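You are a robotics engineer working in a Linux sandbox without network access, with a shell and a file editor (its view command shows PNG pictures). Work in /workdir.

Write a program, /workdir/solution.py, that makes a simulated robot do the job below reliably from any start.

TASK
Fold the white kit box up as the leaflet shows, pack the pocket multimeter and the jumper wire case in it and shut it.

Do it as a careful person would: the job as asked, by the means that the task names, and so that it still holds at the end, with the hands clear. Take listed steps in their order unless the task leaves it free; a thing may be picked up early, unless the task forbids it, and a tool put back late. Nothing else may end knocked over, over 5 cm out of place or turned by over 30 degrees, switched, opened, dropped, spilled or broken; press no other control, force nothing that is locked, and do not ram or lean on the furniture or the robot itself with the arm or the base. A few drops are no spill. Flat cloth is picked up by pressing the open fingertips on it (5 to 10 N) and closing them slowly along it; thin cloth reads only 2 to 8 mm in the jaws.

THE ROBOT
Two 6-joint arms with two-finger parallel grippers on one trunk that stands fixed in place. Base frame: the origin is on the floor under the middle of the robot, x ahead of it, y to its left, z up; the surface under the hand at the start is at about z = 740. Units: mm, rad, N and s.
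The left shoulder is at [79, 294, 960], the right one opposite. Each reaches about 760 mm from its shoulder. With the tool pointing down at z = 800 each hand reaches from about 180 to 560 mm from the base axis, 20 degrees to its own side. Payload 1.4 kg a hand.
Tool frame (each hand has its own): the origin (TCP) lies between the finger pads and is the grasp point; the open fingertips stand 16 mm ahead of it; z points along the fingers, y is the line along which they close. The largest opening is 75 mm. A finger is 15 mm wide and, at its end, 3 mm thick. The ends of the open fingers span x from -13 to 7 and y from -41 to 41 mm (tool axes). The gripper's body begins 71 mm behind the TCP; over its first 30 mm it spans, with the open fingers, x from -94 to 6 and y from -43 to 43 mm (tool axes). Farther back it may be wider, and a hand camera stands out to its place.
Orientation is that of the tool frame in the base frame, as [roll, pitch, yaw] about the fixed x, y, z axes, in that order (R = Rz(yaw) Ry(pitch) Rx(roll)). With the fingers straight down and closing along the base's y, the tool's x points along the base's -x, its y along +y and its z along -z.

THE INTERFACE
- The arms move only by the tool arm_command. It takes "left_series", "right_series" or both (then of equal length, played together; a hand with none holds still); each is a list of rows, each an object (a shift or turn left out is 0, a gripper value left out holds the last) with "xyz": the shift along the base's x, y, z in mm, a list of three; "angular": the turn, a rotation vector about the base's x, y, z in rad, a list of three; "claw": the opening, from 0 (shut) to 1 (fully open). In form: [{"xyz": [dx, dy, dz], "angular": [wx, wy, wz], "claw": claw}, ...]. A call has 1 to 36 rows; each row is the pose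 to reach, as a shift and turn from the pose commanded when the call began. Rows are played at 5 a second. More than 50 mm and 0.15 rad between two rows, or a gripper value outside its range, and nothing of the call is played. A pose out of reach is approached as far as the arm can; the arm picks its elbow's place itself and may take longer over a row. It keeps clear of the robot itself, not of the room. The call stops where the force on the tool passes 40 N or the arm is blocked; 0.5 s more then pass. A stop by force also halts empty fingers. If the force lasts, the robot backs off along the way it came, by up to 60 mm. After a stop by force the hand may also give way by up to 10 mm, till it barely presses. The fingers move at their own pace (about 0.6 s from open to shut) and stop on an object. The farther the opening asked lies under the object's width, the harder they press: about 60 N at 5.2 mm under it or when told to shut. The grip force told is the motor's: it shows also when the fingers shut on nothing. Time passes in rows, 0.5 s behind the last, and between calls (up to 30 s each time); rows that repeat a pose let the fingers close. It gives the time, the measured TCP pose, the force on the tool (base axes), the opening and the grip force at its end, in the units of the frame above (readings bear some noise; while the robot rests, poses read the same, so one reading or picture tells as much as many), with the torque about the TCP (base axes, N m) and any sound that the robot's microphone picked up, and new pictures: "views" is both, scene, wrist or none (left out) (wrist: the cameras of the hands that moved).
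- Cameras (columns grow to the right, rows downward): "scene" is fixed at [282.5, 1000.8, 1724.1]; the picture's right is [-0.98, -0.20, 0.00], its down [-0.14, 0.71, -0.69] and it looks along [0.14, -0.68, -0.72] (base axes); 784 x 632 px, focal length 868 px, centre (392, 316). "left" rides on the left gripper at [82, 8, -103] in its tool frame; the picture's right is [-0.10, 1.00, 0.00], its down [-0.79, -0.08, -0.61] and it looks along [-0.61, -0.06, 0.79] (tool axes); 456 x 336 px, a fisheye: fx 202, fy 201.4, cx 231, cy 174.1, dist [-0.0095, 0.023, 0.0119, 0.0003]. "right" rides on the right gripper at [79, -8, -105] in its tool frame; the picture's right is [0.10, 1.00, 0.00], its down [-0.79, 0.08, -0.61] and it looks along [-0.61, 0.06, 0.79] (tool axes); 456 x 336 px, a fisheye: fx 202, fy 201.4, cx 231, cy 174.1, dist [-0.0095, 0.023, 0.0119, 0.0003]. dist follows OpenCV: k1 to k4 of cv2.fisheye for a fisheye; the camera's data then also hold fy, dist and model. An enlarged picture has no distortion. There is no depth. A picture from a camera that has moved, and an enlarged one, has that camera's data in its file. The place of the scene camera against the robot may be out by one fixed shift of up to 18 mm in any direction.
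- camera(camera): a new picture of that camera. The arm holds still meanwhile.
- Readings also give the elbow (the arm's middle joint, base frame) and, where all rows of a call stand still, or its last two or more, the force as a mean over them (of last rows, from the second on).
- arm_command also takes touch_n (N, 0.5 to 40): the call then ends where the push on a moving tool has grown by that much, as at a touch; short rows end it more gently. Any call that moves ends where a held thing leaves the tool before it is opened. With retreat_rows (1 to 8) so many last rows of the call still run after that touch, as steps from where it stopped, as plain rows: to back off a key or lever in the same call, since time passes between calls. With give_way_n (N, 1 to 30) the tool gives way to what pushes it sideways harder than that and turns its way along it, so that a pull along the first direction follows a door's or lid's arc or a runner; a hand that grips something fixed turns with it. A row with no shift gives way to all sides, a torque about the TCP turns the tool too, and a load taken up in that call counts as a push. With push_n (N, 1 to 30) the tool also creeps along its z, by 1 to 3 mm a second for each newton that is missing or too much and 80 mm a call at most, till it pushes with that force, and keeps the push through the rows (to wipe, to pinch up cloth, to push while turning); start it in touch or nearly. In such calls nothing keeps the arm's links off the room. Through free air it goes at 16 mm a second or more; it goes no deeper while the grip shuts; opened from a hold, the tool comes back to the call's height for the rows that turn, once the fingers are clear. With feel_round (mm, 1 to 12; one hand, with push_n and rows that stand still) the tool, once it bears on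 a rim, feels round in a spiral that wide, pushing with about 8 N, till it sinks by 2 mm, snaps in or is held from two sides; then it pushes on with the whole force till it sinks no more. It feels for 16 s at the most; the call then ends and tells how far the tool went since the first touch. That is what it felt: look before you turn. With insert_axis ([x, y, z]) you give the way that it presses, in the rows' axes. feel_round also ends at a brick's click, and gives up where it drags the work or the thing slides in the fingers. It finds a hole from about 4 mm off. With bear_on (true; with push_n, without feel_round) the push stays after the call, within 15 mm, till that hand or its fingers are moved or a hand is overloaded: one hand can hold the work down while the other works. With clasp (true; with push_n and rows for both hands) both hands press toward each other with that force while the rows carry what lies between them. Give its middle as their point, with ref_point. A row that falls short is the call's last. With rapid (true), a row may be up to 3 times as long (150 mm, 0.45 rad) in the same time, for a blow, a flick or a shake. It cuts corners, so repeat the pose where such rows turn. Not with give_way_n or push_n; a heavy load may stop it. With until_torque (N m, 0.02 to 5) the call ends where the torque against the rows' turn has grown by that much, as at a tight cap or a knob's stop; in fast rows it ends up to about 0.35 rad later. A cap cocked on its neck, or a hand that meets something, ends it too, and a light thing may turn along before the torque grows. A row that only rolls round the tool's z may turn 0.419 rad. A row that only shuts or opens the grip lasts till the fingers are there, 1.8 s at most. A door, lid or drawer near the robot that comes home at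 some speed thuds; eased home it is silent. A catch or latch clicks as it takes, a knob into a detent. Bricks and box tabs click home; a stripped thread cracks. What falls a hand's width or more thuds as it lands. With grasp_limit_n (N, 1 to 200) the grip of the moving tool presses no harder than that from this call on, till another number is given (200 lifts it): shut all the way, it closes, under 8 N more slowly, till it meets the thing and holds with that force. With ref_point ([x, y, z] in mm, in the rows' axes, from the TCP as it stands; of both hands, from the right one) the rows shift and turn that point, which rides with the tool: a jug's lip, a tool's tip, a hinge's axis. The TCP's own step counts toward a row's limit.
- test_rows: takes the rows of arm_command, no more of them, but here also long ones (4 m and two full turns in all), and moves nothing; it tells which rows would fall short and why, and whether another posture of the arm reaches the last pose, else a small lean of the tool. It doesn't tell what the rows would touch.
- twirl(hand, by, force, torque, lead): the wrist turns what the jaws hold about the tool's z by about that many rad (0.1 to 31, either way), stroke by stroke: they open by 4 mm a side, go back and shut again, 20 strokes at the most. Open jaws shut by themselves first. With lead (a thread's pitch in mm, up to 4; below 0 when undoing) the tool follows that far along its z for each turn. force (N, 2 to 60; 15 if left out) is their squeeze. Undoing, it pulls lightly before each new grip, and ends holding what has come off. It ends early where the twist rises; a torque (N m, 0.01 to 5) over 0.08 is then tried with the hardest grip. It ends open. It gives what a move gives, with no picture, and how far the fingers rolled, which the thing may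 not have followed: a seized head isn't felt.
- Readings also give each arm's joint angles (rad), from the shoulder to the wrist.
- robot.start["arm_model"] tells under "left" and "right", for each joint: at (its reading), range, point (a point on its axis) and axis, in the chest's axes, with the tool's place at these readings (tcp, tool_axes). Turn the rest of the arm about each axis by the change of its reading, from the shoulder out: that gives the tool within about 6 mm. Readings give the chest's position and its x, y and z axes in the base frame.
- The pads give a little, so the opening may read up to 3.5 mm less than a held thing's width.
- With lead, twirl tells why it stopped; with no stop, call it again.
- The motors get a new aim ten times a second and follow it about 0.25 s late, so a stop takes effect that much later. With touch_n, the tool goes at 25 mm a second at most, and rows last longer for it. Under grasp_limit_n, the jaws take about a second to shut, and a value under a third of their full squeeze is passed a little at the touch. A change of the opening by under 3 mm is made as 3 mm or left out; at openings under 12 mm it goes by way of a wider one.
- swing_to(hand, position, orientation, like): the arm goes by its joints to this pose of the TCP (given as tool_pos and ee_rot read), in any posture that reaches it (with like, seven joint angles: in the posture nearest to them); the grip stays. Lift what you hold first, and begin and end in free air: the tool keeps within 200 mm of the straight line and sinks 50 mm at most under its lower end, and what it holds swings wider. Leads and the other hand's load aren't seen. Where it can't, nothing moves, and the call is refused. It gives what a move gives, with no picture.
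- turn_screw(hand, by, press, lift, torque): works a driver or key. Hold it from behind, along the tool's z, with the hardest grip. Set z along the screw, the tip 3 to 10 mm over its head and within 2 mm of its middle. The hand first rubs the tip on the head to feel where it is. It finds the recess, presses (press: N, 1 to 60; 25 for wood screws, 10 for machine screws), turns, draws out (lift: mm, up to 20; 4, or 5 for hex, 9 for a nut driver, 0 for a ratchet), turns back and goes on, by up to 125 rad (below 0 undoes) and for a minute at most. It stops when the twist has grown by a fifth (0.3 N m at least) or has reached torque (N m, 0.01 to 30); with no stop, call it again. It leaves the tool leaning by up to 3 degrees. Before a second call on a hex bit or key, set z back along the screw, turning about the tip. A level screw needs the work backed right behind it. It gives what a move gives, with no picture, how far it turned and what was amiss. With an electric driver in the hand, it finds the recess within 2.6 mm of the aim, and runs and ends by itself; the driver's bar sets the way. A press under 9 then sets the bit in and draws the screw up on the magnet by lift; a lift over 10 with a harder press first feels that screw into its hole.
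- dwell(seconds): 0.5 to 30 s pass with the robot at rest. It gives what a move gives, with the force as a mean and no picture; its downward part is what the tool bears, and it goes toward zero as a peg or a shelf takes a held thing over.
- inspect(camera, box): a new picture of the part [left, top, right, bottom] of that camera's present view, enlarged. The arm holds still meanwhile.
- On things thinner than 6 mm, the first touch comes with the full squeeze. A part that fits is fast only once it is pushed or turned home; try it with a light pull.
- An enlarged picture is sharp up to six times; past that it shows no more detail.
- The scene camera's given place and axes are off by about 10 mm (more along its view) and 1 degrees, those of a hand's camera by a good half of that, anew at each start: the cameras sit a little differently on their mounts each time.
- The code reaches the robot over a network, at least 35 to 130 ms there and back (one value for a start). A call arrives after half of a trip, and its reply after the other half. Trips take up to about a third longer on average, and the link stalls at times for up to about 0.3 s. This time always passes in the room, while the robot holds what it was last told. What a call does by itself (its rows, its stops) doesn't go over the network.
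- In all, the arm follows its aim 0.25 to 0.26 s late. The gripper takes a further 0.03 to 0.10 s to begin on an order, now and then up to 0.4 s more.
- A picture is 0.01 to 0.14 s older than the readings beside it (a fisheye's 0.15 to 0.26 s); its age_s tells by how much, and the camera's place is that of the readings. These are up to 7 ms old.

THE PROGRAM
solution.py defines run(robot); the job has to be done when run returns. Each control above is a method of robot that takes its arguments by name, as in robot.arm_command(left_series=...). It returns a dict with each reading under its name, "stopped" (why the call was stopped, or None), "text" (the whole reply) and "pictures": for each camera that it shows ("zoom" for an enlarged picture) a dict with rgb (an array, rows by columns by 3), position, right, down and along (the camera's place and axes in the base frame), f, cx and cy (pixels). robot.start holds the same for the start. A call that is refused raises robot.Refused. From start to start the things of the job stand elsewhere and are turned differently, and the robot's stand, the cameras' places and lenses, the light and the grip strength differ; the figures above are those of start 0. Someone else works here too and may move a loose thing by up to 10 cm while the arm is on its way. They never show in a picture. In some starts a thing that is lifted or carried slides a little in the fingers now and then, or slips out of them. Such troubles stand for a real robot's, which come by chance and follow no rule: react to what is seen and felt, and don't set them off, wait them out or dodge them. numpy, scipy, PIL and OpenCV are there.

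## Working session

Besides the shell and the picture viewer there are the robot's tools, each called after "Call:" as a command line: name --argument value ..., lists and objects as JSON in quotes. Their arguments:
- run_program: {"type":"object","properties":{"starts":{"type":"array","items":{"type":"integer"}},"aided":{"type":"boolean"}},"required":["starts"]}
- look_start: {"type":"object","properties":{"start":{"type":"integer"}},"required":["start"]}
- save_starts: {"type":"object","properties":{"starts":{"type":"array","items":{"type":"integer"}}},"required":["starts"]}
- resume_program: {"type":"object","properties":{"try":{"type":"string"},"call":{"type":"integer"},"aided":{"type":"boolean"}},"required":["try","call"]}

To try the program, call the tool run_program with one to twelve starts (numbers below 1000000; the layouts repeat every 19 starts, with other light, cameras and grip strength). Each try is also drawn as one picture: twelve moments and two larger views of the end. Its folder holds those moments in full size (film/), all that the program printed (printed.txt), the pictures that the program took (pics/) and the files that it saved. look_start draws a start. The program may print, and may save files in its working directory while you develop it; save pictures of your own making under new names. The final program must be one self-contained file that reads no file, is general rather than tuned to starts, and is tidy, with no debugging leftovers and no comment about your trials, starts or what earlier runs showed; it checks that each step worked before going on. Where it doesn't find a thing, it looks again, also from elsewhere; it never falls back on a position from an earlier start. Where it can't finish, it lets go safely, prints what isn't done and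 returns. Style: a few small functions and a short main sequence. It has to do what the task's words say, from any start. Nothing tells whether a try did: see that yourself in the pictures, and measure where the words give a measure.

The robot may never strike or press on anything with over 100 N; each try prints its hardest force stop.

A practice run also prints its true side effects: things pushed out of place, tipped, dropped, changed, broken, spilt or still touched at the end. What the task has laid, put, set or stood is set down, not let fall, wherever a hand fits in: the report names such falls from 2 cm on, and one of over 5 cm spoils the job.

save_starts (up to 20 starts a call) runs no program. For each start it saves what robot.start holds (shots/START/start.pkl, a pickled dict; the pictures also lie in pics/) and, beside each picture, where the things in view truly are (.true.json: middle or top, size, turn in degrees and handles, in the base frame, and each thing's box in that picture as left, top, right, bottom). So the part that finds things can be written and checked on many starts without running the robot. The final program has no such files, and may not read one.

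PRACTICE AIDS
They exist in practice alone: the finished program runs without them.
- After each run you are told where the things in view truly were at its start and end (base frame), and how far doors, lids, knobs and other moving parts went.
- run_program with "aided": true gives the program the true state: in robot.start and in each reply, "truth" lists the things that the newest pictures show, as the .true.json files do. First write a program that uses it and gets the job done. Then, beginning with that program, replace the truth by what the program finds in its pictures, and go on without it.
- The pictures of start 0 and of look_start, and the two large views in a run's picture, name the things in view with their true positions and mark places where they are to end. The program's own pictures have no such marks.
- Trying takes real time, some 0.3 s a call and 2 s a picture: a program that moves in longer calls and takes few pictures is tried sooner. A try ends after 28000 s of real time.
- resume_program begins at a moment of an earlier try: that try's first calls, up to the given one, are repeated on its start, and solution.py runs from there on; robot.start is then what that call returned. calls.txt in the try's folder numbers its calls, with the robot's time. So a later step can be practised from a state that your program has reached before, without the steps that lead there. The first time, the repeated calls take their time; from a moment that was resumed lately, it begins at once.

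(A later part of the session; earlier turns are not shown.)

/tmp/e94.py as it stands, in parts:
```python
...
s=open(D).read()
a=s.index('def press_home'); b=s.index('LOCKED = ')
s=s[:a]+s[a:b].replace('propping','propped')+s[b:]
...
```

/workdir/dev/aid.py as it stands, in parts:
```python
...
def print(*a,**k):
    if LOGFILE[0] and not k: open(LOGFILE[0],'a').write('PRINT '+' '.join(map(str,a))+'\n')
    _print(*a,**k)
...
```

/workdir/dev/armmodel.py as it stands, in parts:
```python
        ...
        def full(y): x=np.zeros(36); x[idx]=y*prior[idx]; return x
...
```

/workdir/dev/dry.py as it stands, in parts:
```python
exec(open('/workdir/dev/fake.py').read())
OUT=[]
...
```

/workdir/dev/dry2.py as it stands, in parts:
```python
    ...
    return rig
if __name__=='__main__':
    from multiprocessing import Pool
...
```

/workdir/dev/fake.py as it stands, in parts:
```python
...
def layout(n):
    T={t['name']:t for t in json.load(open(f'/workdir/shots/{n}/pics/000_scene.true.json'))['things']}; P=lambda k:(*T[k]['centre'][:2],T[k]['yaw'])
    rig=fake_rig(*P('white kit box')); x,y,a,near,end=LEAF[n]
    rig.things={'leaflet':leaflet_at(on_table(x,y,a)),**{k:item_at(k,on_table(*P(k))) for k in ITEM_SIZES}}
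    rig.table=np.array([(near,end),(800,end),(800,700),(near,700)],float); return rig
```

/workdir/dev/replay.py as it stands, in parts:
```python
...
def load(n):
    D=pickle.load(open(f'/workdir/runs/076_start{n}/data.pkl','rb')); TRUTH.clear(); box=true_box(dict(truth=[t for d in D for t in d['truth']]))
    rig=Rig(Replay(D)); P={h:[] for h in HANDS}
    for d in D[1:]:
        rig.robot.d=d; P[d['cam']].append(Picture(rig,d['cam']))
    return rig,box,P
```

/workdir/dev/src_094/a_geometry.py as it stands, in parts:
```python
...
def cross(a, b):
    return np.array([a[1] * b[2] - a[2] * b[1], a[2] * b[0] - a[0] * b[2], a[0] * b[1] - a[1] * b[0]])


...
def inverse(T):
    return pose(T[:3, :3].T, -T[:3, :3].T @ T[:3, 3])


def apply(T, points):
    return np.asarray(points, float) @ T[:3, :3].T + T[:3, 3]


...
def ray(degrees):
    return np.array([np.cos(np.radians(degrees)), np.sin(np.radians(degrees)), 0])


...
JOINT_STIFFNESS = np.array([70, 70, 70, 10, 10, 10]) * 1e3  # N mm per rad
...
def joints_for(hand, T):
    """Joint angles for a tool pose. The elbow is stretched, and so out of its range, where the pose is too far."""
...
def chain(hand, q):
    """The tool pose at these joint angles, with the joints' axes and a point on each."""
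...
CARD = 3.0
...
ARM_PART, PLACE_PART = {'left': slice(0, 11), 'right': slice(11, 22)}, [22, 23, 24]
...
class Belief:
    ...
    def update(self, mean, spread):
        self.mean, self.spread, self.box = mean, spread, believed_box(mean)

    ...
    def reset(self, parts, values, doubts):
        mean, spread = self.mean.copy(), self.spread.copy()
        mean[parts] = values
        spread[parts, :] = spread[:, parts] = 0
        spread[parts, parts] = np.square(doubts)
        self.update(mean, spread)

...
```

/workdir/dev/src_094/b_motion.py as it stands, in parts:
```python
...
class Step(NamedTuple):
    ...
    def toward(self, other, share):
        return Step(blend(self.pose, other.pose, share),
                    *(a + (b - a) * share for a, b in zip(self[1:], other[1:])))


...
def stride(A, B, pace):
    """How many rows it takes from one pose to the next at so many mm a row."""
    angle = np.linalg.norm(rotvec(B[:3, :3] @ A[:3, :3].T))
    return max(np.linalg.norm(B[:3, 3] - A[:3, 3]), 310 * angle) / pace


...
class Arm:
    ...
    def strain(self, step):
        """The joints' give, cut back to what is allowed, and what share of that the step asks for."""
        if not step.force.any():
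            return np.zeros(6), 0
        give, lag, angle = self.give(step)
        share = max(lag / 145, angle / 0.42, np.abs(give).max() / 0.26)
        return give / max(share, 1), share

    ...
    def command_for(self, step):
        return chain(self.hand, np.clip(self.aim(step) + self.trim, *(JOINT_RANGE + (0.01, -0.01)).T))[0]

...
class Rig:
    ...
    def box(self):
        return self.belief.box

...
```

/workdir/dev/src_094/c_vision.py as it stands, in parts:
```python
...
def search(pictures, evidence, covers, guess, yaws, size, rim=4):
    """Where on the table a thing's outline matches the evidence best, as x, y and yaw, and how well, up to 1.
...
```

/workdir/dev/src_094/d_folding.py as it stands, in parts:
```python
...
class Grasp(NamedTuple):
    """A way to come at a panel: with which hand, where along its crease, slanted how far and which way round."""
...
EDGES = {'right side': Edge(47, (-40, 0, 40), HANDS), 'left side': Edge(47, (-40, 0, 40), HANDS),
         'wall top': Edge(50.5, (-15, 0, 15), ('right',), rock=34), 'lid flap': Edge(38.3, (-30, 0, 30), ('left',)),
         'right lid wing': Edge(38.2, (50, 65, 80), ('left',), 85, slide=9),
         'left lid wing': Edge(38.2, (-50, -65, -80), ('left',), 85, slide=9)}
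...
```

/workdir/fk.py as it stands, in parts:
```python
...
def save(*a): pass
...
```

```bash
cd /workdir; for r in 38 39 40 41 42 43 44 45 48 52 54 55; do echo == $r $(grep -E "^\[.*(bend (right|left) lid wing)" runs/094_start$r/log.txt | sed -E 's/.*#([0-9]+) bend (r|l)[a-z]* lid wing .*> *(.*)\|.*/\2[\3]/' | sed -E 's/ ?-?[0-9]+,-?[0-9]+,-?[0-9.]+ //' | tr '\n' ' '); done
```

```text
== 38 r[rlw=66] r[rlw=69] r[] r[] r[] r[]
== 39 r[rlw=66] r[rlw=70] r[rlw=102] l[llw=68] l[llw=103]
== 40 r[rlw=65] r[rlw=69] r[] r[rlw=102] l[llw=66] l[llw=71] l[] l[] l[] l[]
== 41 r[rlw=67] r[rlw=71] r[rlw=103] l[llw=66] l[llw=97]
== 42 r[rlw=66] r[rlw=69] r[rlw=72] r[rlw=103] l[llw=103]
== 43 r[rlw=102] l[llw=66] l[llw=103]
== 44 r[rlw=102] l[llw=65] l[llw=70] l[llw=104]
== 45 r[rlw=67] r[rlw=70] r[] r[] r[rlw=102] l[llw=66] l[llw=103]
== 48 r[rlw=67] r[rlw=102] l[llw=68] l[llw=71] l[llw=103]
== 52 r[rlw=66] r[rlw=69] r[] r[] r[rlw=102] l[llw=66] l[llw=103]
== 54 r[rlw=66] r[rlw=70] r[] r[] r[] r[]
== 55 r[rlw=66] r[rlw=72] r[rlw=102] l[llw=68] l[llw=72] l[] l[llw=104]
```

```bash
cd /workdir; cat > dev/wingsum.py <<'EOF'
import sys,glob,re
for run in sys.argv[1:]:
    for d in sorted(glob.glob(f'/workdir/runs/{run}_start*'),key=lambda s:int(s.split('start')[1])):
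        out=[];w=None
        for l in open(d+'/log.txt'):
            m=re.search(r'plan bend the (r|l)\w+ lid wing',l)
            if m: w=m[1]; cur=w+':'
            if not w: continue
            k=w+'lw='
            g=re.search(k+r'(-?\d+)',l.split('|')[-1]) if '|' in l else None
            if l.startswith(' look'): g=re.search(k+r'(-?\d+)',l); cur+=(g[1] if g else '')+'>'
            e=re.search(r' e\[ *(\S+) +(\S+) +(\S+)\]',l)
            if '] in l' in l: cur+=f"in{float(e[1]):.0f}"
            if '] peak' in l: cur+=f" pk{g and g[1]}(e{float(e[1]):.0f},{float(e[3]):.0f})"
            if re.match(r'\[.*bend \w+ lid wing',l):
                g=re.search(k+r'(-?\d+)',l.split('|')[0]); out.append(cur+' >'+(g[1] if g else '=')); w=None
        print(d[-11:],' ; '.join(out)[:330])
EOF
python dev/wingsum.py 091 093 094
```

```text
/091_start3 
/091_start4 r:18>in-12 pk71(e-21,-12) >54 ; r:53>in-6 pk172(e-10,-10) >108 ; l:20>in2 pk172(e11,-6) >104
/091_start5 r:11> >14 ; r:15> >33 ; r:36>in-4 pk96(e7,-10) >64 ; r:66>in-3 pk172(e-18,-7) >102 ; l:20>in2 pk172(e9,-6) >103
/091_start7 r:14>in-11 pk66(e-21,-12) >52 ; r:54>in-2 pk172(e-16,-7) >102 ; l:21>in1 pk172(e11,-6) >103Traceback (most recent call last):
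  File "/workdir/dev/wingsum.py", line 14, in <module>
    if '] peak' in l: cur+=f" pk{g and g[1]}(e{float(e[1]):.0f},{float(e[3]):.0f})"
                                                     ~^^^
TypeError: 'NoneType' object is not subscriptable
```

```bash
cd /workdir; sed -i 's/e=re.search(r. e\\\[ \*(\\S+) +(\\S+) +(\\S+)\\\].,l)/e=re.search(r" e\\[ *(\\S+) +(\\S+) +([-.0-9]+) *\\]",l)/' dev/wingsum.py; python dev/wingsum.py 091 093 094
```

```text
/091_start3 
/091_start4 r:18>in-12 pk71(e-21,-12) >54 ; r:53>in-6 pk172(e-10,-10) >108 ; l:20>in2 pk172(e11,-6) >104
/091_start5 r:11> >14 ; r:15> >33 ; r:36>in-4 pk96(e7,-10) >64 ; r:66>in-3 pk172(e-18,-7) >102 ; l:20>in2 pk172(e9,-6) >103
/091_start7 r:14>in-11 pk66(e-21,-12) >52 ; r:54>in-2 pk172(e-16,-7) >102 ; l:21>in1 pk172(e11,-6) >103
/091_start8 r:22> >24 ; r:28>in-3 pk172(e-18,-7) >103 ; l:19>in-1 pk172(e2,-7) >103
/091_start9 
091_start10 r:19> >24 ; r:25>in-2 pk172(e-19,-6) >102 ; l:18>in2 pk172(e7,-6) >103
091_start11 r:19> >32 ; r:28>in-3 pk172(e-17,-8) >102 ; l:20>in-1 pk172(e-0,-8) >104
091_start13 r:18>in-7 pk67(e-24,-15) >51 ; r:52>in-4 pk163(e-5,-11) >97 ; l:19>in1 pk172(e7,-8) >104
091_start14 
091_start17 r:13> >16 ; r:16>in-6 pk69(e-24,-13) >53 ; r:54>in-7 pk172(e-11,-10) >97 ; l:21>in2 pk81(e20,-9) >78 ; l:78>in3 pk82(e21,-9) >82 ; l:82>in4 pk82(e21,-9) >= ; l:81>in3 pk83(e20,-9) >=
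091_start18 r:26>in-16 pk65(e-20,-12) >52 ; r:53>in-2 pk172(e-6,-10) >102 ; l:21>in1 pk172(e7,-6) >103
093_start19 r:20>in-3 pk172(e-16,-6) >82 ; r:84>in-8 pk103(e-17,-11) >= ; r:87>in-11 pk103(e-16,-12) >= ; r:86>in-8 pk103(e-16,-12) >= ; r:84>in-9 pk103(e-17,-12) >= ; r:85>in-9 pk103(e-16,-12) >=
093_start20 r:20>in-1 pk85(e-19,-12) >75 ; r:77>in-4 pk87(e-19,-13) >= ; r:78>in-5 pk88(e-19,-13) >= ; r:79>in-5 pk89(e-20,-13) >= ; r:81>in-5 pk90(e-21,-12) >= ; r:81>in-6 pk91(e-21,-12) >=
093_start21 r:21>in-2 pk172(e-14,-7) >82 ; r:85>in-8 pk103(e-15,-11) >84 ; r:88>in-13 pk103(e-16,-12) >= ; r:85>in-9 pk103(e-14,-11) >= ; r:86>in-8 pk103(e-15,-11) >= ; r:85>in-8 pk103(e-15,-11) >=
093_start22 
093_start23 r:17>in-5 pk172(e-16,-9) >82 ; r:84>in-8 pk103(e-16,-13) >= ; r:85>in-7 pk103(e-15,-13) >= ; r:86>in-11 pk172(e-16,-9) >= ; r:85>in-10 pk104(e-16,-13) >= ; r:85>in-10 pk104(e-17,-13) >=
093_start25 r:20>in-2 pk172(e-17,-8) >83 ; r:85>in-9 pk103(e-17,-13) >= ; r:85>in-9 pk103(e-17,-13) >= ; r:87>in-9 pk103(e-16,-13) >= ; r:85>in-8 pk103(e-17,-13) >= ; r:88>in-9 pk103(e-17,-13) >= ; l:21>in1 pk172(e10,-7) >84 ; l:84>in10 pk103(e24,-10) >= ; l:85>in11 pk103(e24,-11) >= ; l:85>in9 pk103(e24,-10) >= ; l:84>in9 pk103(e24,-10) >=
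093_start28 r:21>in-3 pk172(e-18,-8) >82 ; r:84>in-8 pk103(e-18,-13) >= ; r:84>in-10 pk103(e-19,-12) >84 ; r:86>in-10 pk103(e-19,-13) >= ; r:87>in-9 pk103(e-19,-13) >= ; r:86>in-10 pk103(e-20,-13) >= ; l:19>in2 pk172(e9,-7) >83 ; l:84>in11 pk103(e25,-10) >= ; l:84>in9 pk103(e24,-10) >= ; l:84>in7 pk103(e23,-10) >= ; l:85>in10 pk103(e23,-10)
093_start31 r:19>in-3 pk172(e-12,-9) >102 ; l:20>in0 pk172(e4,-7) >83 ; l:84>in12 pk103(e23,-10) >= ; l:87>in9 pk103(e27,-9) >= ; l:84>in8 pk103(e27,-9) >= ; l:87>in9 pk103(e30,-10) >= ; l:87>in13 pk103(e27,-9) >=
093_start33 
093_start34 r:19>in-4 pk172(e-15,-8) >81 ; r:83>in-8 pk103(e-16,-12) >= ; r:83>in-8 pk103(e-16,-12) >= ; r:84>in-8 pk103(e-17,-12) >= ; r:85>in-9 pk103(e-17,-12) >= ; r:84>in-9 pk103(e-17,-12) >= ; l:21>in4 pk172(e10,-7) >84 ; l:84>in9 pk103(e24,-10) >87 ; l:87>in11 pk103(e24,-10) >= ; l:87>in11 pk103(e21,-11) >= ; l:84>in8 pk103(e23,-10) >
093_start35 r:20>in-4 pk172(e-14,-9) >82 ; r:84>in-8 pk103(e-15,-12) >= ; r:84>in-9 pk103(e-15,-12) >= ; r:86>in-9 pk103(e-16,-12) >= ; r:84>in-8 pk103(e-16,-12) >= ; r:84>in-8 pk103(e-16,-12) >=
093_start36 r:20>in-2 pk172(e-14,-8) >82 ; r:84>in-8 pk103(e-16,-12) >= ; r:84>in-8 pk103(e-16,-12) >= ; r:84>in-7 pk103(e-17,-12) >= ; r:84>in-9 pk103(e-16,-12) >= ; r:84>in-8 pk103(e-16,-12) >=
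094_start38 r:20>in-4 pk96(e7,-8) >66 ; r:68>in-2 pk96(e8,-8) >69 ; r:71>in-3 pk96(e7,-8) >= ; r:72>in-5 pk96(e4,-8) >= ; r:73>in-3 pk96(e7,-8) >= ; r:73>in-2 pk96(e8,-8) >=
094_start39 r:19>in-2 pk96(e9,-9) >66 ; r:68>in-3 pk96(e7,-9) >70 ; r:71>in-1 pk172(e-9,-8) >102 ; l:21>in2 pk96(e-13,-7) >68 ; l:68>in-1 pk172(e8,-5) >103
094_start40 r:18>in-3 pk96(e9,-7) >65 ; r:68>in-2 pk97(e9,-7) >69 ; r:71>in-2 pk96(e9,-7) >= ; r:72>in-2 pk172(e-9,-6) >102 ; l:21>in2 pk95(e-13,-6) >66 ; l:66>in-0 pk96(e-14,-6) >71 ; l:71>in-0 pk96(e-14,-6) >= ; l:72>in-1 pk96(e-14,-6) >= ; l:73>in-1 pk96(e-14,-6) >= ; l:73>in-1 pk95(e-14,-6) >=
094_start41 r:19>in-3 pk96(e9,-8) >67 ; r:68>in-4 pk96(e6,-8) >71 ; r:72>in-2 pk172(e-11,-7) >103 ; l:20>in1 pk92(e-15,-7) >66 ; l:66>in-0 pk95(e-14,-7) >97
094_start42 r:18>in-4 pk96(e6,-9) >66 ; r:66>in-5 pk96(e2,-9) >69 ; r:69>in-3 pk96(e5,-9) >72 ; r:71>in0 pk172(e-9,-8) >103 ; l:20>in2 pk172(e7,-6) >103
094_start43 r:19>in-2 pk172(e-10,-7) >102 ; l:21>in3 pk95(e-11,-7) >66 ; l:66>in-0 pk172(e9,-5) >103
094_start44 r:20>in-2 pk172(e-9,-9) >102 ; l:21>in5 pk94(e-9,-8) >65 ; l:65>in0 pk95(e-12,-8) >70 ; l:70>in1 pk172(e10,-6) >104
094_start45 r:19>in-2 pk96(e9,-8) >67 ; r:69>in-1 pk96(e8,-7) >70 ; r:72>in-2 pk96(e5,-8) >= ; r:72>in-1 pk96(e8,-7) >= ; r:72>in-0 pk172(e-9,-6) >102 ; l:21>in3 pk95(e-11,-7) >66 ; l:66>in-0 pk172(e8,-5) >103
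094_start48 r:19>in-3 pk96(e10,-8) >67 ; r:69>in-1 pk172(e-10,-7) >102 ; l:20>in2 pk95(e-13,-7) >68 ; l:68>in-2 pk96(e-14,-7) >71 ; l:71>in-1 pk172(e3,-6) >103
094_start52 r:20>in-2 pk95(e10,-8) >66 ; r:69>in-2 pk96(e8,-9) >69 ; r:72>in-3 pk96(e5,-9) >= ; r:71>in-0 pk95(e8,-8) >= ; r:72>in0 pk172(e-8,-8) >102 ; l:18>in2 pk96(e-14,-7) >66 ; l:67>in-1 pk172(e7,-5) >103
094_start54 r:20>in-3 pk96(e9,-8) >66 ; r:68>in-4 pk97(e7,-8) >70 ; r:71>in-6 pk96(e4,-8) >= ; r:72>in-5 pk96(e5,-8) >= ; r:72>in-3 pk97(e8,-9) >= ; r:74>in-5 pk97(e6,-9) >=
094_start55 r:20>in-2 pk96(e10,-9) >66 ; r:69>in-2 pk96(e9,-9) >72 ; r:74>in-5 pk172(e-12,-8) >102 ; l:20>in1 pk96(e-14,-7) >68 ; l:68>in-1 pk96(e-14,-7) >72 ; l:71>in-1 pk96(e-15,-7) >= ; l:73>in0 pk172(e8,-5) >104
```

```bash
cd /workdir; grep -h -E "\] (in|peak) l|\]  pinched l" runs/094_start{39,43,48}/log.txt | cut -c1-170 | tail -42; sed -n '/plan bend the left lid wing/,$p' runs/094_start41/log.txt | cut -c1-200 | head -40
```

```text
 [400.5] in l [-64.1 6.4 21. ][-77. 6.3 29.3] e[ 0.9 -0.2 -1.8][ 0. -0.2 0.1] w15.3 F[-5 1 2] t | d2,-2,0.5 ls=123
 [412.2] peak l [-43.3 6.1 13.1][-65.6 5.9 13.9] e[ 0.7 -0.5 -4.8][0.1 0.1 0.3] w22.3 F[-2 0 18] t | d2,-2,0.4 ls=150 lfe=-35 lbe=-36
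 [751.2] peak l [-80.1 53.7 28.9][-81.7 52.7 28.8] e[-0.2 3. -2.3][0.6 0.4 0.5] w1.9 F[ 1 0 -1] t | d-1,-0,-0.2 lbe=149
 [811.7] peak l [70.8 39. 31.7][72.4 38. 31.7] e[-2.2 -0.3 0.4][-0.1 0. -0.3] w1.9 F[ 1 -1 0] t | d-2,1,0.5 rbe=149
 [925.0]  pinched l [ 91.8 223.7 26.8][ 89.9 223.6 27. ] e[-3.1 0.5 -2.7][0.3 0.8 0.2] w1.9 F[ 3 1 -1] t 
 [929.7] in l [ 75.7 223.4 23.7][ 62.8 223.4 15.5] e[-2.4 0.2 -0.6][-0.1 0.5 0.1] w15.3 F[0 0 4] t | d-3,-2,0.5 rlw=119
 [941.9] peak l [ 65.2 224.1 0.3][ 43.4 224.1 0.3] e[-9.8 0.8 -7.3][0.3 1.9 0. ] w21.8 F[ 0 1 13] t | d-3,-2,0.5 rlw=172
 [1043.1]  pinched l [-90.9 210. 29.2][-89.1 210. 29.4] e[ 3.9 -0.2 0.9][ 0.3 -0.8 -0.7] w1.9 F[-1 0 -1] t 
 [1047.2] in l [-75. 210.5 25. ][-62.1 210.5 16.8] e[3. 0.4 0.8][-0. -0.7 -0.1] w15.3 F[-1 1 3] t | d-1,-3,-0.9 fw=89 rlw=172 llw=119
 [1059.0] peak l [-87.5 212.6 1.3][-65.3 212.5 -0.5] e[-11. 2.1 -7.1][ 1.1 2.6 -0.5] w22.3 F[-1 -1 8] t | d-1,-3,-1.0 fw=89 rlw=172 llw=95
 [1087.9]  pinched l [-94.3 210.4 25.6][-91.6 210.4 25.9] e[0.7 0.3 0.6][-0. -0.3 -0.1] w2.7 F[-3 0 0] t 
 [1092.0] in l [-78.3 210.7 21.9][-65.7 210.7 13.8] e[-0.3 0.6 -2.4][-0.1 -0.2 0.1] w15.0 F[-4 0 1] t | d-1,-2,-0.2 lbe=87 rlw=172 llw=123
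 [1103.8] peak l [-66. 212.8 2.7][-43.8 213. 2.7] e[ 9. 2.4 -4.8][ 1. -2.1 0.4] w22.2 F[ 0 -1 10] t | d-1,-2,-0.2 lbe=87 llw=172
 [1208.5]  pinched l [-10.4 282. 26.4][-10.4 279.9 26.6] e[-3.6 -2.6 -1.1][-0.7 1. -0.2] w2.1 F[1 4 0] t 
 [1223.0] peak l [ -9.5 267.7 21.7][ -9.5 266.2 20.5] e[-2.8 1.2 -0.9][0.4 0.7 0.1] w1.9 F[-4 0 0] t[ 0 0 -1 -2 0 -1] | d-1,-1,-0.1 lbe=87 fw=89 lfp=128
 [1258.0] peak l [ 85.7 111.1 152.9][ 87.4 110.7 153. ] e[1.8 2.6 1.6][-0.2 -0.6 0.1] w1.8 F[0 1 0] t | d-1,-2,-0.1 lbe=87 fw=89 bw=50 l=17 rlw=99
 [192.0]  pinched l [97.8 6.6 28. ][95.6 6.6 28.3] e[-2.4 0.1 -5.3][-0.1 1.2 -0.1] w2.2 F[ 2 0 -1] t 
 [196.2] in l [78.5 6.2 25.6][65.6 6.1 17.3] e[ 0.7 -0.2 -5.4][-0.4 0.5 -0.2] w15.4 F[ 5 0 -1] t | d7,2,0.3 rs=123
 [208.9] peak l [65.2 7.3 12.7][42.8 7.4 11.8] e[-1.2 0.8 -6.1][ 0.2 -0.3 -0.2] w22.4 F[ 3 1 18] t | d7,2,0.3 rs=149 rfe=-31 rbe=-32
 [442.5]  pinched l [-96.1 10. 31.3][-98.1 10. 31.1] e[ 2.3 3.2 -2.2][ 0.8 -0.5 0.4] w2.0 F[-3 1 -2] t 
 [446.7] in l [-65.1 10. 19.9][-77.8 9.9 28.2] e[ 0.1 3.2 -3. ][ 1. 0.1 -0.1] w15.2 F[-4 1 0] t | d8,1,0.7 ls=123
 [458.6] peak l [-46. 9.6 12.4][-68. 9.5 13.6] e[-1.6 2.9 -5.4][0.5 1. 0.2] w22.0 F[-2 0 18] t | d8,1,0.5 ls=148 lfe=-28 lbe=-29
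 [821.0] peak l [-79.9 53.6 29.9][-81.7 52.6 29.8] e[-0.6 2.9 -0.2][ 0.7 -0.2 0.6] w2.0 F[-1 0 0] t | d7,1,0.1 rfe=90 lbe=149
 [884.9] peak l [72.6 40.3 31.5][74.3 39.3 31.5] e[-0.4 1. 0.2][ 0.2 0.3 -0.1] w2.0 F[0 1 1] t | d6,2,0.5 rfe=90 rbe=150
 [1005.0]  pinched l [ 92.5 208.5 24.7][ 89.9 208.5 25. ] e[-2.7 0.5 -4.8][-0.4 1. 0.3] w2.6 F[2 1 0] t 
 [1009.2] in l [ 75.1 209. 21.7][ 62.4 209. 13.6] e[-2.9 1. -2.5][-0.3 0.4 0. ] w15.0 F[4 1 0] t | d5,1,0.8 rfe=90 rlw=123
 [1021.5] peak l [ 85.8 205. 0.6][ 63.9 205.1 -1.1] e[ 9.6 -2.9 -7.8][-0.6 -2.5 -0.3] w22.0 F[ 4 1 11] t | d5,1,1.1 rfe=90 rlw=96
 [1100.1]  pinched l [ 92.2 207.7 19.7][ 90. 207.6 19.9] e[-2.5 -0.4 -5.4][-0.1 0.4 0.4] w2.2 F[ 3 -1 0] t 
 [1104.3] in l [ 77.1 208.9 19.3][ 64. 208.9 11.2] e[-1. 0.9 -4.9][-0.2 0.8 -0.2] w15.4 F[4 1 0] t | d6,3,1.2 rfe=90 rlw=123
 [1116.7] peak l [ 65.1 209. 0.4][ 43.3 209. 0.5] e[-9.8 0.7 -7.2][0.5 2.2 0.2] w21.8 F[ 1 1 13] t | d6,3,1.2 rfe=90 rlw=172
 [1220.5]  pinched l [-92.7 210.7 30. ][-90.7 210.7 30.2] e[2.4 0.5 0.7][ 0.4 -0.4 -0.3] w2.0 F[-3 0 0] t 
 [1224.9] in l [-75.8 210.9 25.3][-63. 210.9 17.1] e[2.3 0.7 0.9][-0. -0.3 -0.1] w15.2 F[-3 0 2] t | d6,0,-0.2 rfe=90 rlw=172 llw=122
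 [1236.8] peak l [-89.9 213.3 1.5][-67.6 213.2 -0.3] e[-13.4 2.8 -6.9][ 1. 2.6 -0.4] w22.4 F[-2 -2 9] t | d6,0,-0.3 rfe=90 rlw=172 llw=95
 [1267.2]  pinched l [-94.3 211.1 24.4][-91.7 211.1 24.7] e[ 0.7 0.9 -0.6][ 0.3 -0.1 0. ] w2.6 F[-2 0 -2] t 
 [1271.4] in l [-80. 211.1 21.7][-67.4 211.1 13.5] e[-2. 1. -2.7][ 0.2 -0.1 0. ] w15.0 F[-3 0 0] t | d6,2,-0.1 rfe=90 rlw=172 llw=122
 [1283.3] peak l [-91. 213. 1.9][-69.1 212.9 -0.1] e[-14.5 2.5 -6.7][ 1.1 3.3 -0.3] w22.0 F[-2 1 12] t | d6,2,-0.2 rfe=90 rlw=172 llw=96
 [1313.2]  pinched l [-93.9 210.6 24.8][-91.9 210.6 25. ] e[ 0.8 0.5 -0.2][ 0.3 -0.1 -0.2] w2.0 F[-4 0 0] t 
 [1317.4] in l [-79.4 211.1 22.4][-66.6 211. 14.1] e[-1.3 0.9 -2. ][-0.1 -0.2 -0.2] w15.2 F[-3 0 3] t | d6,1,0.0 rfe=90 lbe=87 fw=90 rlw=172 llw=123
 [1329.3] peak l [-72.6 212.5 2.4][-51. 212.6 1.7] e[ 2.7 2.1 -5.5][ 0.8 -0.3 0.3] w21.6 F[ 1 -1 8] t | d6,1,-0.0 rfe=90 lbe=87 fw=90 rlw=172 llw=172
 [1431.2]  pinched l [ -8.1 282.4 27.8][ -8.1 280.2 28. ] e[-1.6 -2.1 -0. ][-1.3 0. -0.1] w2.2 F[ 2 2 -1] t 
 [1443.8] peak l [ -8.8 267. 22.1][ -8.8 265.3 20.7] e[-2.2 0.7 -0.8][0.2 0.5 0.1] w2.2 F[-1 1 1] t[ 0 1 -1 0 0 1] | d7,0,0.3 rfe=90 lbe=87 lfp=128
 [1494.1] peak l [ 83.1 108.7 154.1][ 84.9 108.3 154.2] e[-0.9 0.1 2.7][ 0.3 -0.5 -0.2] w1.8 F[-1 1 0] t | d6,0,0.1 rfe=90 lbe=87 fw=90 wt=78 bw=53 l=16
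 plan bend the left lid wing left -65 0 -1 25.0 strain
 look 54 96/98s1 398,59,-7.1 rs=92 ls=89 rfe=89 lfe=88 rbe=84 lbe=88 fw=91 wt=81 iw=99 rlw=103 llw=20 | d-2,1,0.0 rbe=87 iw=96
 [1255.1]  pinched l [-93.8 209.6 28.2][-91.2 209.6 28.5] e[ 1.6 -0.5 -0.8][-0.1 -0.4 -0.2] w2.6 F[-4 -1 -1] t 
 [1259.3] in l [-76.6 209.9 24.7][-64.2 209.9 16.8] e[ 1.2 -0.2 0.7][-0. -0.4 0.1] w14.7 F[-2 0 2] t | d-2,1,-0.6 rbe=87 iw=96 llw=121
 [1271.2] peak l [-91. 211.1 1.5][-69.7 211. -0.5] e[-14.8 0.7 -6.9][ 0.5 3.3 -0.5] w21.4 F[-3 1 11] t | d-2,1,-0.6 rbe=87 iw=96 llw=92
 plan look z[-0.0,-0.0,-1.0]x[0.12,0.99,-0.0] 25.0 strain
[1280.8] #55 bend left lid wing 127/128s4 126/128s1 > llw=66 399,58,-7.6 | d-3,1,-0.1 rbe=87 iw=96
 plan move the box right side left 0 0 -1 25.0 strain
 look 56 112/135s1 401,56,-8.1 rs=92 ls=88 rfe=89 lfe=88 rbe=83 lbe=87 fw=92 wt=82 iw=99 rlw=102 llw=66 | d-5,2,0.4 rbe=87 iw=96
 plan look z[-0.0,-0.0,-1.0]x[0.03,1.0,-0.0] 21.1 joints
[1305.6] #57 carried 103/106s1 104/106s0 > 382,53,-1.8 | d-4,3,0.2 rbe=87
 plan bend the left lid wing left -65 0 -1 25.0 strain
 plan hold the box z[0.02,0.71,-0.71]x[-1.0,0.03,-0.0] 25.0 strain
 look 58 79/81s1 381,54,-1.7 rs=92 ls=88 rfe=89 lfe=88 rbe=83 lbe=87 fw=91 wt=81 iw=99 rlw=102 llw=66 | d-3,2,0.1 rbe=87
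 [1339.8]  pinched l [-93.8 210.9 23.3][-91.3 210.9 23.6] e[ 1.1 0.8 -1.5][ 0.2 -0.3 -0.1] w2.6 F[ 0 -1 -3] t 
 [1344.0] in l [-78.4 211.4 21.8][-65.2 211.4 13.3] e[-0.2 1.2 -2.5][ 0.1 -0.3 -0.3] w15.7 F[-4 0 1] t | d-3,2,-0.2 rbe=87 llw=123
 [1355.9] peak l [-90.8 213.2 1.7][-68.2 213. -0.2] e[-14.1 2.6 -6.6][ 1.2 2.7 -0.4] w22.7 F[-3 0 11] t | d-3,2,-0.3 rbe=87 llw=95
 plan look z[-0.0,-0.0,-1.0]x[0.03,1.0,-0.0] 25.0 strain
[1365.5] #59 bend left lid wing 73/73s1 73/73s0 > llw=97 382,56,-2.0 | d-3,1,0.1 rbe=87 llw=70
 plan raise the lid flap left 0 0 -1 25.0 strain
 look 60 119/120s1 381,57,-1.8 rs=92 ls=88 rfe=89 lfe=88 rbe=82 lbe=87 fw=92 wt=81 iw=99 rlw=103 llw=97 | d-3,-0,-0.3 rbe=87 fw=89 llw=70
 [1380.3]  closed l [ -5.5 315.8 -5.4][ -5.9 263.1 -2.3] e[ 0.8 -1.4 -5.6][ 0.1 -0. -0.4] w52.8 F[ 1 7 23] t[0 0 0 0 0 0] 
 [1390.0] rocked l [ -5.4 311.9 11.2][ -5.8 262.8 -2.4] e[ 0.8 -2.1 -7.2][-1. -0.3 -0.5] w50.9 F[ 2 8 24] t[0 0 0 0 0 0] | d-3,-0,-0.3 rbe=87 fw=89 llw=70 lfp=26
 [1402.1]  closed l [-10. 315. -6.][-10.3 264.5 -2.9] e[-3.4 -1.1 -6.2][-0.1 0.9 -0.4] w50.6 F[ 1 7 23] t[0 1 0 0 0 0] 
 [1413.8] rocked l [ -8.2 309.6 12.9][ -8.5 277.7 -1.8] e[-1.7 4.9 -9.7][ 1.2 0.8 -0.2] w35.2 F[ 2 9 20] t[0 1 0 0 0 0] | d-3,-1,-0.3 rbe=87 fw=89 llw=70 lfp=39
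 [1426.3]  closed l [ -7.4 314. -5.8][ -7.7 263.2 -2.9] e[-1. -2.3 -6.1][ 0.2 0.3 -0.3] w50.9 F[ 2 5 24] t[0 0 0 0 0 0] 
 [1438.4] rocked l [ -6.2 308.3 12.1][ -6.3 277. -1.9] e[ 0.2 4. -10.1][ 0.6 -0.1 -0.3] w34.2 F[ 0 9 20] t[0 0 0 0 0 0] | d-3,-1,-0.2 rbe=87 fw=89 llw=70 lfp=47
 plan bend the flap left 0 0 -1 25.0 strain
 look 61 115/120s1 381,56,-1.9 rs=92 ls=88 rfe=89 lfe=88 rbe=82 lbe=87 fw=92 wt=81 iw=99 rlw=103 llw=97 lfp=21 | d-2,-1,-0.1 rbe=87 fw=89 llw=70
 [1458.6]  pinched l [ -8.9 283.3 26.6][ -8.9 280.7 26.9] e[-2.2 -1.7 -1.6][-0.9 0.7 -0.4] w2.6 F[0 2 0] t 
 [1473.3] peak l [ -8.4 266.6 23.5][ -8.4 264.6 21.9] e[-1.8 0.5 0.2][ 0. 0.7 -0. ] w2.6 F[-2 1 1] t[ 0 0 -1 -1 0 1] | d-2,-1,-0.2 rbe=87 fw=89 llw=70 lfp=126
 plan look z[-0.0,-0.0,-1.0]x[0.03,1.0,-0.0] 25.0 strain
[1484.3] #62 bend_flap lid flap 101/102s1 101/102s0 > lfp=76 381,56,-2.4 | d-3,-1,0.2 rbe=87 fw=89 llw=70 lfp=126
 plan raise the lid right lid wing left 40 38 1 25.0 strain
 plan hold the box z[0.02,0.42,-0.91]x[0.8,-0.55,-0.24] 22.2 left side
 look 63 80/81s1 382,57,-2.2 rs=93 ls=88 rfe=89 lfe=88 rbe=81 lbe=87 fw=92 wt=82 iw=99 rlw=103 llw=97 lfp=75 | d-3,-1,-0.0 rbe=87 fw=89 llw=70
 [1523.7] peak l [ 82.4 109.8 151.6][ 84.2 109.4 151.8] e[-0.9 1.2 0.4][ 0. -0. -0.5] w1.9 F[ 0 2 -1] t | d-3,-1,0.0 rbe=88 fw=89 bw=52 l=18 llw=70
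 plan look z[-0.01,-0.26,-0.97]x[0.04,0.97,-0.26] 25.0 strain
[1536.0] #64 raise_lid back wall 109/109s1 109/109s0 > bw=22 381,55,-2.3 | d-3,0,0.1 rbe=88 bw=20 l=4 llw=70
 plan carry the pocket multimeter @423,58,-2 1 15 0 0 13.7 right side
```

```bash
cd /workdir; cat > dev/wsim.py <<'EOF'
# quasi-static model of pressing a wing over with a soft arm
exec(open('/workdir/dev/fake.py').read())
rig=layout(15); rig.belief.reset(PLACE_PART,(382,55,-2),1)
def rows_of(arm,last,steps,pace):
    out=[]; command=arm.command_for(last)
    for step in steps:
        count=int(max(stride(last.pose,step.pose,pace),stride(command,arm.command_for(step),pace)))+1
        out+=[last.toward(step,(i+1)/count) for i in range(count)]
        last=step; command=arm.command_for(step)
    return out
def maker(name):
    depth,alongs,hands,moment,*_=EDGES[name]
    hand='left'; g=Grasp(hand,alongs[1],0,-1); crease=rig.box.crease(name)
    def at(angle,r,lean,width,f):
        return g.step(crease,r*ray(angle)+CARD/2*ray(angle-90),lean,width,-1,crease[:3,:3]@np.asarray(f,float))
    return at,crease,rig.arms[hand]
def simulate(name,path,P,pace=10,sub=30,trace=False):
    at,crease,arm=maker(name); n=len(P['M']); depth=EDGES[name].depth
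    first=path(at)
    pre=[first[0]._replace(pose=s.pose,force=s.force) for s in (at(105,26,105,15,85/26*ray(195)),)]
    rows=rows_of(arm,pre[0],first[:1],20); npre=len(rows)+3; rows=pre+rows+rows[-1:]*3+rows_of(arm,first[0],first[1:],pace); rows+=rows[-1:]*6
    inv=inverse(crease); D=[]
    for s in rows:
        q=joints_for('left',s.pose); T,axes,pts=chain('left',q); tip=apply(T,s.at)
        D.append((q,arm.strain(s)[0],(np.cross(axes,tip-pts)@crease[:3,:3])[:,:2],apply(inv,tip)[:2]))
    q=np.tile(D[0][0],(n,1)); peak=np.zeros(n); lost=np.zeros(n,bool); anchor=None; K=JOINT_STIFFNESS; out={}
    for k in range(1,len(rows)):
        for j in range(sub):
            qn,give,J,tip=(a+(b-a)*(j+1)/sub for a,b in zip(D[k-1],D[k]))
            read=tip+(q-qn)@J; p=read+P['off']
            if k>1 or j: p=p+P['flex'][:,None]*F
            r=np.hypot(*p.T); th=np.degrees(np.arctan2(p[:,1],p[:,0])+np.arcsin(np.clip(1.5/np.maximum(r,2),0,1)))%360
            th=np.where(th>270,th-360,th)
            if anchor is None: anchor=r.copy()
            lost|=r>depth+np.where(th>160,3,1)
            peak=np.where(lost,peak,np.maximum(peak,np.minimum(th,172)))
            top=np.maximum(peak,P['pre'])
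            M=P['M']*(1+P['hard']*(top-125)/125)*np.clip((np.minimum(th,172)-.53*top)/(.47*top),0,1)
            N=(M/np.maximum(r,5)+2*np.maximum(np.radians(th-172)*r,0))*~lost
            lim=np.where(k<npre,9,P['mu']*N); anchor=r+np.clip(anchor-r,-lim/2,lim/2); Tn=2*(anchor-r)
            c,s_=np.cos(np.radians(th)),np.sin(np.radians(th))
            Fn=np.c_[N*s_+Tn*c,-N*c+Tn*s_]; Fn[:,1]+=2*np.maximum(1.5-p[:,1],0)
            F=Fn if k==1 and j==0 else F+.08*(Fn-F)
            tau=K*(qn+give-q)+Fn@J.T
            q=q+0.03*(tau-np.clip(tau,-P['f'],P['f']))/K
        if k==npre: out['in']=(read-tip,th.copy())
        if trace: print(k,np.round(tip,1),np.round(read[0],1),round(th[0]),round(r[0]),np.round(Fn[0],1))
    out.update(e=read-tip,th=np.where(lost,0,th),r=r,lost=lost,peak=peak,read=read)
    return out
def samples(n,M=85,mu=.5,f=1,hard=1,bias=1.5,flex=.5,pre=0,sd=2,seed=0):
    g=np.random.default_rng(seed)
    return dict(M=M*np.exp(.05*g.normal(size=n)),mu=np.full(n,mu),hard=hard,pre=pre,flex=np.full(n,flex),
        f=f*np.array([500,500,500,100,100,100])*np.exp(.25*g.normal(size=(n,6))),off=np.array([bias,0])+sd*g.normal(size=(n,2)))
def old(force,lead,slide,lean91):
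    def path(at):
        def pressing(angle,lean,width,push):
            total=85/26.2*ray(angle+90)-push*(ray(90-.3*force) if lean91 else Y)-lead*X*(125<angle<160)
            return at(angle,26.2-slide*(angle-125)/40,lean,width,total)
        return [pressing(125,123,15,0),pressing(141,112,15,force/4),pressing(153,101,22,force*.6),pressing(165,92,22,force)]
    return path
OLD={'091':old(13,0,0,1),'093':old(13,2.4,0,0),'094':old(11,0,9,1)}
def report(o):
    ok=o['th']>160; A=~ok&~o['lost']
    return f"ok{ok.mean():.2f} A{A.mean():.2f} B{o['lost'].mean():.2f} e_ok{np.median(o['e'][ok],0) if ok.any() else ''} in{np.median(o['in'][0],0)} {np.median(o['in'][1]):.0f}"
if __name__=='__main__':
    for kw in eval(sys.argv[1]):
        print(kw)
        for k,p in OLD.items(): print('  ',k,*[report(simulate(w,p,samples(100,**kw))) for w in ('right lid wing','left lid wing')],sep=' | ')
EOF
time OMP_NUM_THREADS=1 python dev/wsim.py "[dict(),dict(mu=.3),dict(mu=.3,f=2),dict(mu=.3,M=105),dict(mu=.3,hard=0,M=105,f=.5)]"
```

```text
{}
   | 091 | ok1.00 A0.00 B0.00 e_ok[ -8.4 -11.5] in[ 1.6 -0.7] 116 | ok1.00 A0.00 B0.00 e_ok[-2.2 -9.3] in[-0.7 -0.1] 120
   | 093 | ok0.75 A0.00 B0.25 e_ok[-14.6 -11.3] in[ 1.6 -0.7] 116 | ok0.61 A0.00 B0.39 e_ok[-11.6  -8.3] in[-0.7 -0.1] 120
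   | 094 | ok1.00 A0.00 B0.00 e_ok[-11.6  -9.2] in[ 1.6 -0.7] 116 | ok0.94 A0.06 B0.00 e_ok[-10.   -6.5] in[-0.7 -0.1] 120
{'mu': 0.3}
   | 091 | ok0.98 A0.00 B0.02 e_ok[-12.5 -11.6] in[ 1.4 -0.8] 116 | ok0.96 A0.04 B0.00 e_ok[-2.  -9.3] in[-0.7 -0.1] 120
   | 093 | ok0.27 A0.00 B0.73 e_ok[-16.2 -10.7] in[ 1.4 -0.8] 116 | ok0.08 A0.00 B0.92 e_ok[-16.5  -7.5] in[-0.7 -0.1] 120
   | 094 | ok0.98 A0.02 B0.00 e_ok[-12.   -9.3] in[ 1.4 -0.8] 116 | ok0.78 A0.22 B0.00 e_ok[-9.  -6.6] in[-0.7 -0.1] 120
{'mu': 0.3, 'f': 2}
   | 091 | ok0.92 A0.00 B0.08 e_ok[-13. -11.] in[ 2.6 -1.7] 114 | ok0.89 A0.11 B0.00 e_ok[-1.8 -9.4] in[-1.4 -0.2] 121
   | 093 | ok0.15 A0.00 B0.85 e_ok[-16.  -10.2] in[ 2.6 -1.7] 114 | ok0.14 A0.00 B0.86 e_ok[-14.   -8.1] in[-1.4 -0.2] 121
   | 094 | ok0.93 A0.07 B0.00 e_ok[-11.5  -8.8] in[ 2.6 -1.7] 114 | ok0.60 A0.40 B0.00 e_ok[-8.9 -6.7] in[-1.4 -0.2] 121
{'mu': 0.3, 'M': 105}
   | 091 | ok0.99 A0.01 B0.00 e_ok[ -9.2 -11.2] in[4.8 1. ] 107 | ok0.47 A0.53 B0.00 e_ok[ 8.8 -9.6] in[3.1 1.3] 110
   | 093 | ok0.37 A0.00 B0.63 e_ok[-15.7 -10.5] in[4.8 1. ] 107 | ok0.41 A0.01 B0.58 e_ok[-6.9 -8.3] in[3.1 1.3] 110
   | 094 | ok0.52 A0.48 B0.00 e_ok[-9.3 -9.3] in[4.8 1. ] 107 | ok0.29 A0.71 B0.00 e_ok[ 5.4 -6.7] in[3.1 1.3] 110
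{'mu': 0.3, 'hard': 0, 'M': 105, 'f': 0.5}
   | 091 | ok0.91 A0.07 B0.02 e_ok[-12.4 -12. ] in[6.3 2.4] 103 | ok0.39 A0.61 B0.00 e_ok[ 14.6 -10.3] in[7.3 2. ] 100
   | 093 | ok0.34 A0.00 B0.66 e_ok[-16.1 -11.2] in[6.3 2.4] 103 | ok0.10 A0.05 B0.85 e_ok[11.9 -8. ] in[7.3 2. ] 100
   | 094 | ok0.52 A0.48 B0.00 e_ok[-10.2  -9. ] in[6.3 2.4] 103 | ok0.25 A0.75 B0.00 e_ok[ 6.2 -6.8] in[7.3 2. ] 100
real	0m3.831s
user	0m3.660s
sys	0m0.060s
```

```bash
cd /workdir; cat > dev/wfit.py <<'EOF'
exec(open('/workdir/dev/wsim.py').read().split("if __name__")[0].replace("2*np.maximum(np.radians(th-172)*r,0)","4*np.maximum(np.radians(th-172)*r,0)").replace("tau=K*(qn+give-q)+","tau=P['k'][:,None]*K*(qn+give-q)+"))
NAMES=['M','mu','f','f4','hard','bias_r','bias_l','bz','flex','k']
LO=np.array([60,.15,.3,.3,0,-2,-2,-3,0,.85]); HI=np.array([130,1.0,3,3,1.3,7,7,4,1.2,1.15])
def ensemble(TH,m,wing,sd=1.8,pre=0,seed=0):
    g=np.random.default_rng(seed); t=dict(zip(NAMES,np.repeat(TH,m,0).T)); n=len(TH)*m
    f=np.c_[500*t['f'],500*t['f'],500*t['f'],100*t['f4'],100*t['f4'],100*t['f4']]*np.exp(.2*g.normal(size=(n,6)))
    return dict(M=t['M']*np.exp(.05*g.normal(size=n)),mu=t['mu'],hard=t['hard'],pre=pre,flex=t['flex'],f=f,k=t['k'],
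        off=np.c_[t['bias_r' if wing[0]=='r' else 'bias_l'],t['bz']]+sd*g.normal(size=(n,2)))
W=('right lid wing','left lid wing')
DATA={('091',0):(9,1,0,-16),('091',1):(8,0,1,-7),('093',0):(10,0,1,-15),('093',1):(4,0,0,-8),('094',0):(6,17,0,-9.5),('094',1):(6,11,0,-7.5)}
def misfit(TH,m=24):
    c=np.zeros(len(TH))
    for (k,w),(ok,A,B,e) in DATA.items():
        o=simulate(W[w],OLD[k],ensemble(TH,m,W[w])); R=lambda a:a.reshape(len(TH),m)
        good=R(o['th']>160); lost=R(o['lost']); 
        for cnt,mask in ((ok,good),(A,~good&~lost),(B,lost)): c-=cnt*np.log((mask.sum(1)+.4)/(m+1.2))
        c+=(((R(o['e'][:,0])*good).sum(1)+.01*e)/(good.sum(1)+.01)-e)**2/(2*2.5**2)
        if k=='091':
            c+=(R(o['in'][0][:,0]).mean(1)+(2.7,2)[w])**2/(2*1.5**2)+(R(o['in'][0][:,1]).mean(1)+(3.5,1)[w])**2/(2*2.5**2)+(R(o['in'][1]).mean(1)-122)**2/(2*4**2)
    return np.nan_to_num(c,nan=1e3)
if __name__=='__main__':
    g=np.random.default_rng(1); TH=LO+(HI-LO)*g.random((300,10))
    for it in range(7):
        c=misfit(TH); i=np.argsort(c)[:40]; print(it,c[i[[0,10,39]]]); best=TH[i]
        TH=np.vstack([best[:15],np.clip(g.multivariate_normal(best.mean(0),1.4*np.cov(best.T),235),LO,HI)])
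    np.set_printoptions(precision=2); print(NAMES); print(best.mean(0)); print(best.std(0)); np.save('dev/wpost.npy',best)
    for k,p in OLD.items(): print('  ',k,*[report(simulate(w,p,ensemble(best,10,w))) for w in W],sep=' | ')
EOF
time OMP_NUM_THREADS=1 python dev/wfit.py
```

```text
0 [ 70.5  95.9 120.5]
1 [53.6 73.  87.8]
2 [55.4 62.2 70.5]
3 [53.3 57.3 61.3]
4 [53.  55.2 57.5]
5 [51.8 53.8 55.9]
6 [51.  53.  54.5]
['M', 'mu', 'f', 'f4', 'hard', 'bias_r', 'bias_l', 'bz', 'flex', 'k']
[98.98  0.44  0.64  2.35  1.08  5.59  1.48  2.87  0.59  1.06]
[10.73  0.05  0.22  0.4   0.21  0.84  1.16  0.77  0.25  0.08]
   | 091 | ok1.00 A0.00 B0.00 e_ok[ -8.73 -13.73] in[-1.07 -1.71] 110 | ok0.89 A0.11 B0.00 e_ok[ -3.63 -10.31] in[-3.73 -1.56] 124
   | 093 | ok0.89 A0.00 B0.11 e_ok[-15.42 -13.49] in[-1.07 -1.71] 110 | ok0.91 A0.00 B0.09 e_ok[ -4.72 -10.05] in[-3.73 -1.56] 124
   | 094 | ok0.46 A0.54 B0.00 e_ok[-12.34 -12.17] in[-1.07 -1.71] 110 | ok0.38 A0.62 B0.00 e_ok[-9.46 -7.77] in[-3.73 -1.56] 124
real	0m37.412s
user	0m37.362s
sys	0m0.032s
```

```bash
cd /workdir; cat > dev/wopt.py <<'EOF'
exec(open('/workdir/dev/wfit.py').read().split("if __name__")[0])
post=np.load('dev/wpost.npy'); g=np.random.default_rng(2)
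TH=np.clip(post[g.integers(len(post),size=300)]+g.normal(size=(300,10))*[6,.08,.4,.6,.1,0,0,0,.1,.03]-[0,0,0,0,0,1.5,0,1.5,0,0],LO-[0,0,0,0,0,9,9,9,0,0],HI)
def new(x):
    def path(at):
        r1,r2,r3,h1,h2,h3,v1,v2,l1,l2=x
        m=lambda a:85/26.2*ray(a+90)
        return [at(125,26.2,123,15,m(125)),at(141,r1,l1,15,m(141)-h1*X-v1*Y),at(153,r2,l2,22,m(153)-h2*X-v2*Y),at(165,r3,92,22,m(165)-h3*X-11*Y)]
    return path
def score(path,show=False):
    s=0
    for w in W:
        o=simulate(w,path,ensemble(TH,1,w,sd=3),sub=24)
        ok=o['th']>165; s+=(~ok).mean()+1.0*o['lost'].mean()+.004*np.mean(np.maximum(np.abs(o['r'][ok]-26)-6,0))
        if show: print('   ',w[0],report(o),'r',np.percentile(o['r'][ok],(5,50,95)))
    return s
if __name__=='__main__':
    for k,p in OLD.items(): print(k,round(score(p,True),3))
    x=np.array([26,24,20,1.5,1.2,0,2.5,6,112,101.]); sd=np.array([2,3,3,.8,.8,.8,1.5,2,5,4]); 
    for it in range(9):
        C=x+sd*g.normal(size=(36,10)); C[:,:3]=np.clip(C[:,:3],10,33); C[:,6:8]=np.clip(C[:,6:8],0,11); C[:,8]=np.clip(C[:,8],100,123); C[:,9]=np.clip(C[:,9],92,108)
        s=np.array([score(new(c)) for c in C]); e=C[np.argsort(s)[:9]]; x=e.mean(0); sd=.6*sd+.45*e.std(0)
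        print(it,round(np.sort(s)[4],3),x,flush=True)
    score(new(x),True)
EOF
time OMP_NUM_THREADS=1 python dev/wopt.py
```

```text
Traceback (most recent call last):
  File "/workdir/dev/wopt.py", line 1, in <module>
    exec(open('/workdir/dev/wfit.py').read().split("if __name__")[0])
    ~~~~^^^^^^^^^^^^^^^^^^^^^^^^^^^^^^^^^^^^^^^^^^^^^^^^^^^^^^^^^^^^^
  File "<string>", line 1
    exec(open('/workdir/dev/wsim.py').read().split("
                                                   ^
SyntaxError: unterminated string literal (detected at line 1)

real	0m0.026s
user	0m0.018s
sys	0m0.007s
```

```bash
cd /workdir; sed -i '1s/.*/exec(open("\/workdir\/dev\/wfit.py").read().rsplit("if __name__",1)[0])/' dev/wopt.py; time OMP_NUM_THREADS=1 python dev/wopt.py
```

```text
    r ok0.93 A0.06 B0.01 e_ok[ -7.  -12.2] in[ 0.3 -1.3] 111 r [21.  26.9 36.7]
    l ok0.78 A0.22 B0.00 e_ok[-1.6 -9.6] in[-2.2 -0.8] 122 r [ 9.7 26.6 32.3]
091 0.334
    r ok0.81 A0.00 B0.19 e_ok[-12.5 -11.5] in[ 0.3 -1.3] 111 r [22.5 33.1 38.7]
    l ok0.82 A0.01 B0.17 e_ok[-3.4 -9.1] in[-2.2 -0.8] 122 r [21.3 26.7 36.8]
093 0.751
    r ok0.55 A0.45 B0.00 e_ok[-11.3 -10.6] in[ 0.3 -1.3] 111 r [17.4 24.8 31.3]
    l ok0.54 A0.46 B0.00 e_ok[-7.5 -7.1] in[-2.2 -0.8] 122 r [ 5.  25.5 31.7]
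094 0.978
0 0.207 [ 25.6  23.8  20.1   1.5   1.7   0.9   2.7   6.4 112.1 101.3]
1 0.133 [ 25.2  23.2  19.8   1.6   1.4   1.1   2.5   5.8 116.7 103.5]
2 0.135 [ 24.7  22.6  19.8   1.4   1.5   1.3   2.4   7.4 116.  103.5]
3 0.113 [ 25.3  22.3  19.9   1.5   1.3   1.5   2.    7.4 117.  104.1]
4 0.099 [ 24.3  22.3  19.    1.9   1.4   1.5   2.1   7.5 120.5 104.1]
5 0.067 [ 24.1  22.2  19.    1.9   1.3   1.5   2.    7.5 120.4 105.1]
6 0.07 [ 23.8  22.2  19.    1.9   1.    1.5   2.4   8.3 120.4 105.3]
7 0.047 [ 22.9  20.6  19.5   1.9   0.7   1.7   2.6   9.  121.6 104.9]
8 0.037 [ 23.3  20.1  18.4   2.    0.7   1.4   2.4   9.2 122.7 106.1]
    r ok0.99 A0.01 B0.00 e_ok[-14.1 -10.2] in[ 0.3 -1.3] 111 r [20.1 26.5 35.8]
    l ok1.00 A0.00 B0.00 e_ok[-10.9  -6.7] in[-2.2 -0.8] 122 r [21.7 26.8 33.3]
real	1m8.933s
user	1m8.860s
sys	0m0.048s
```

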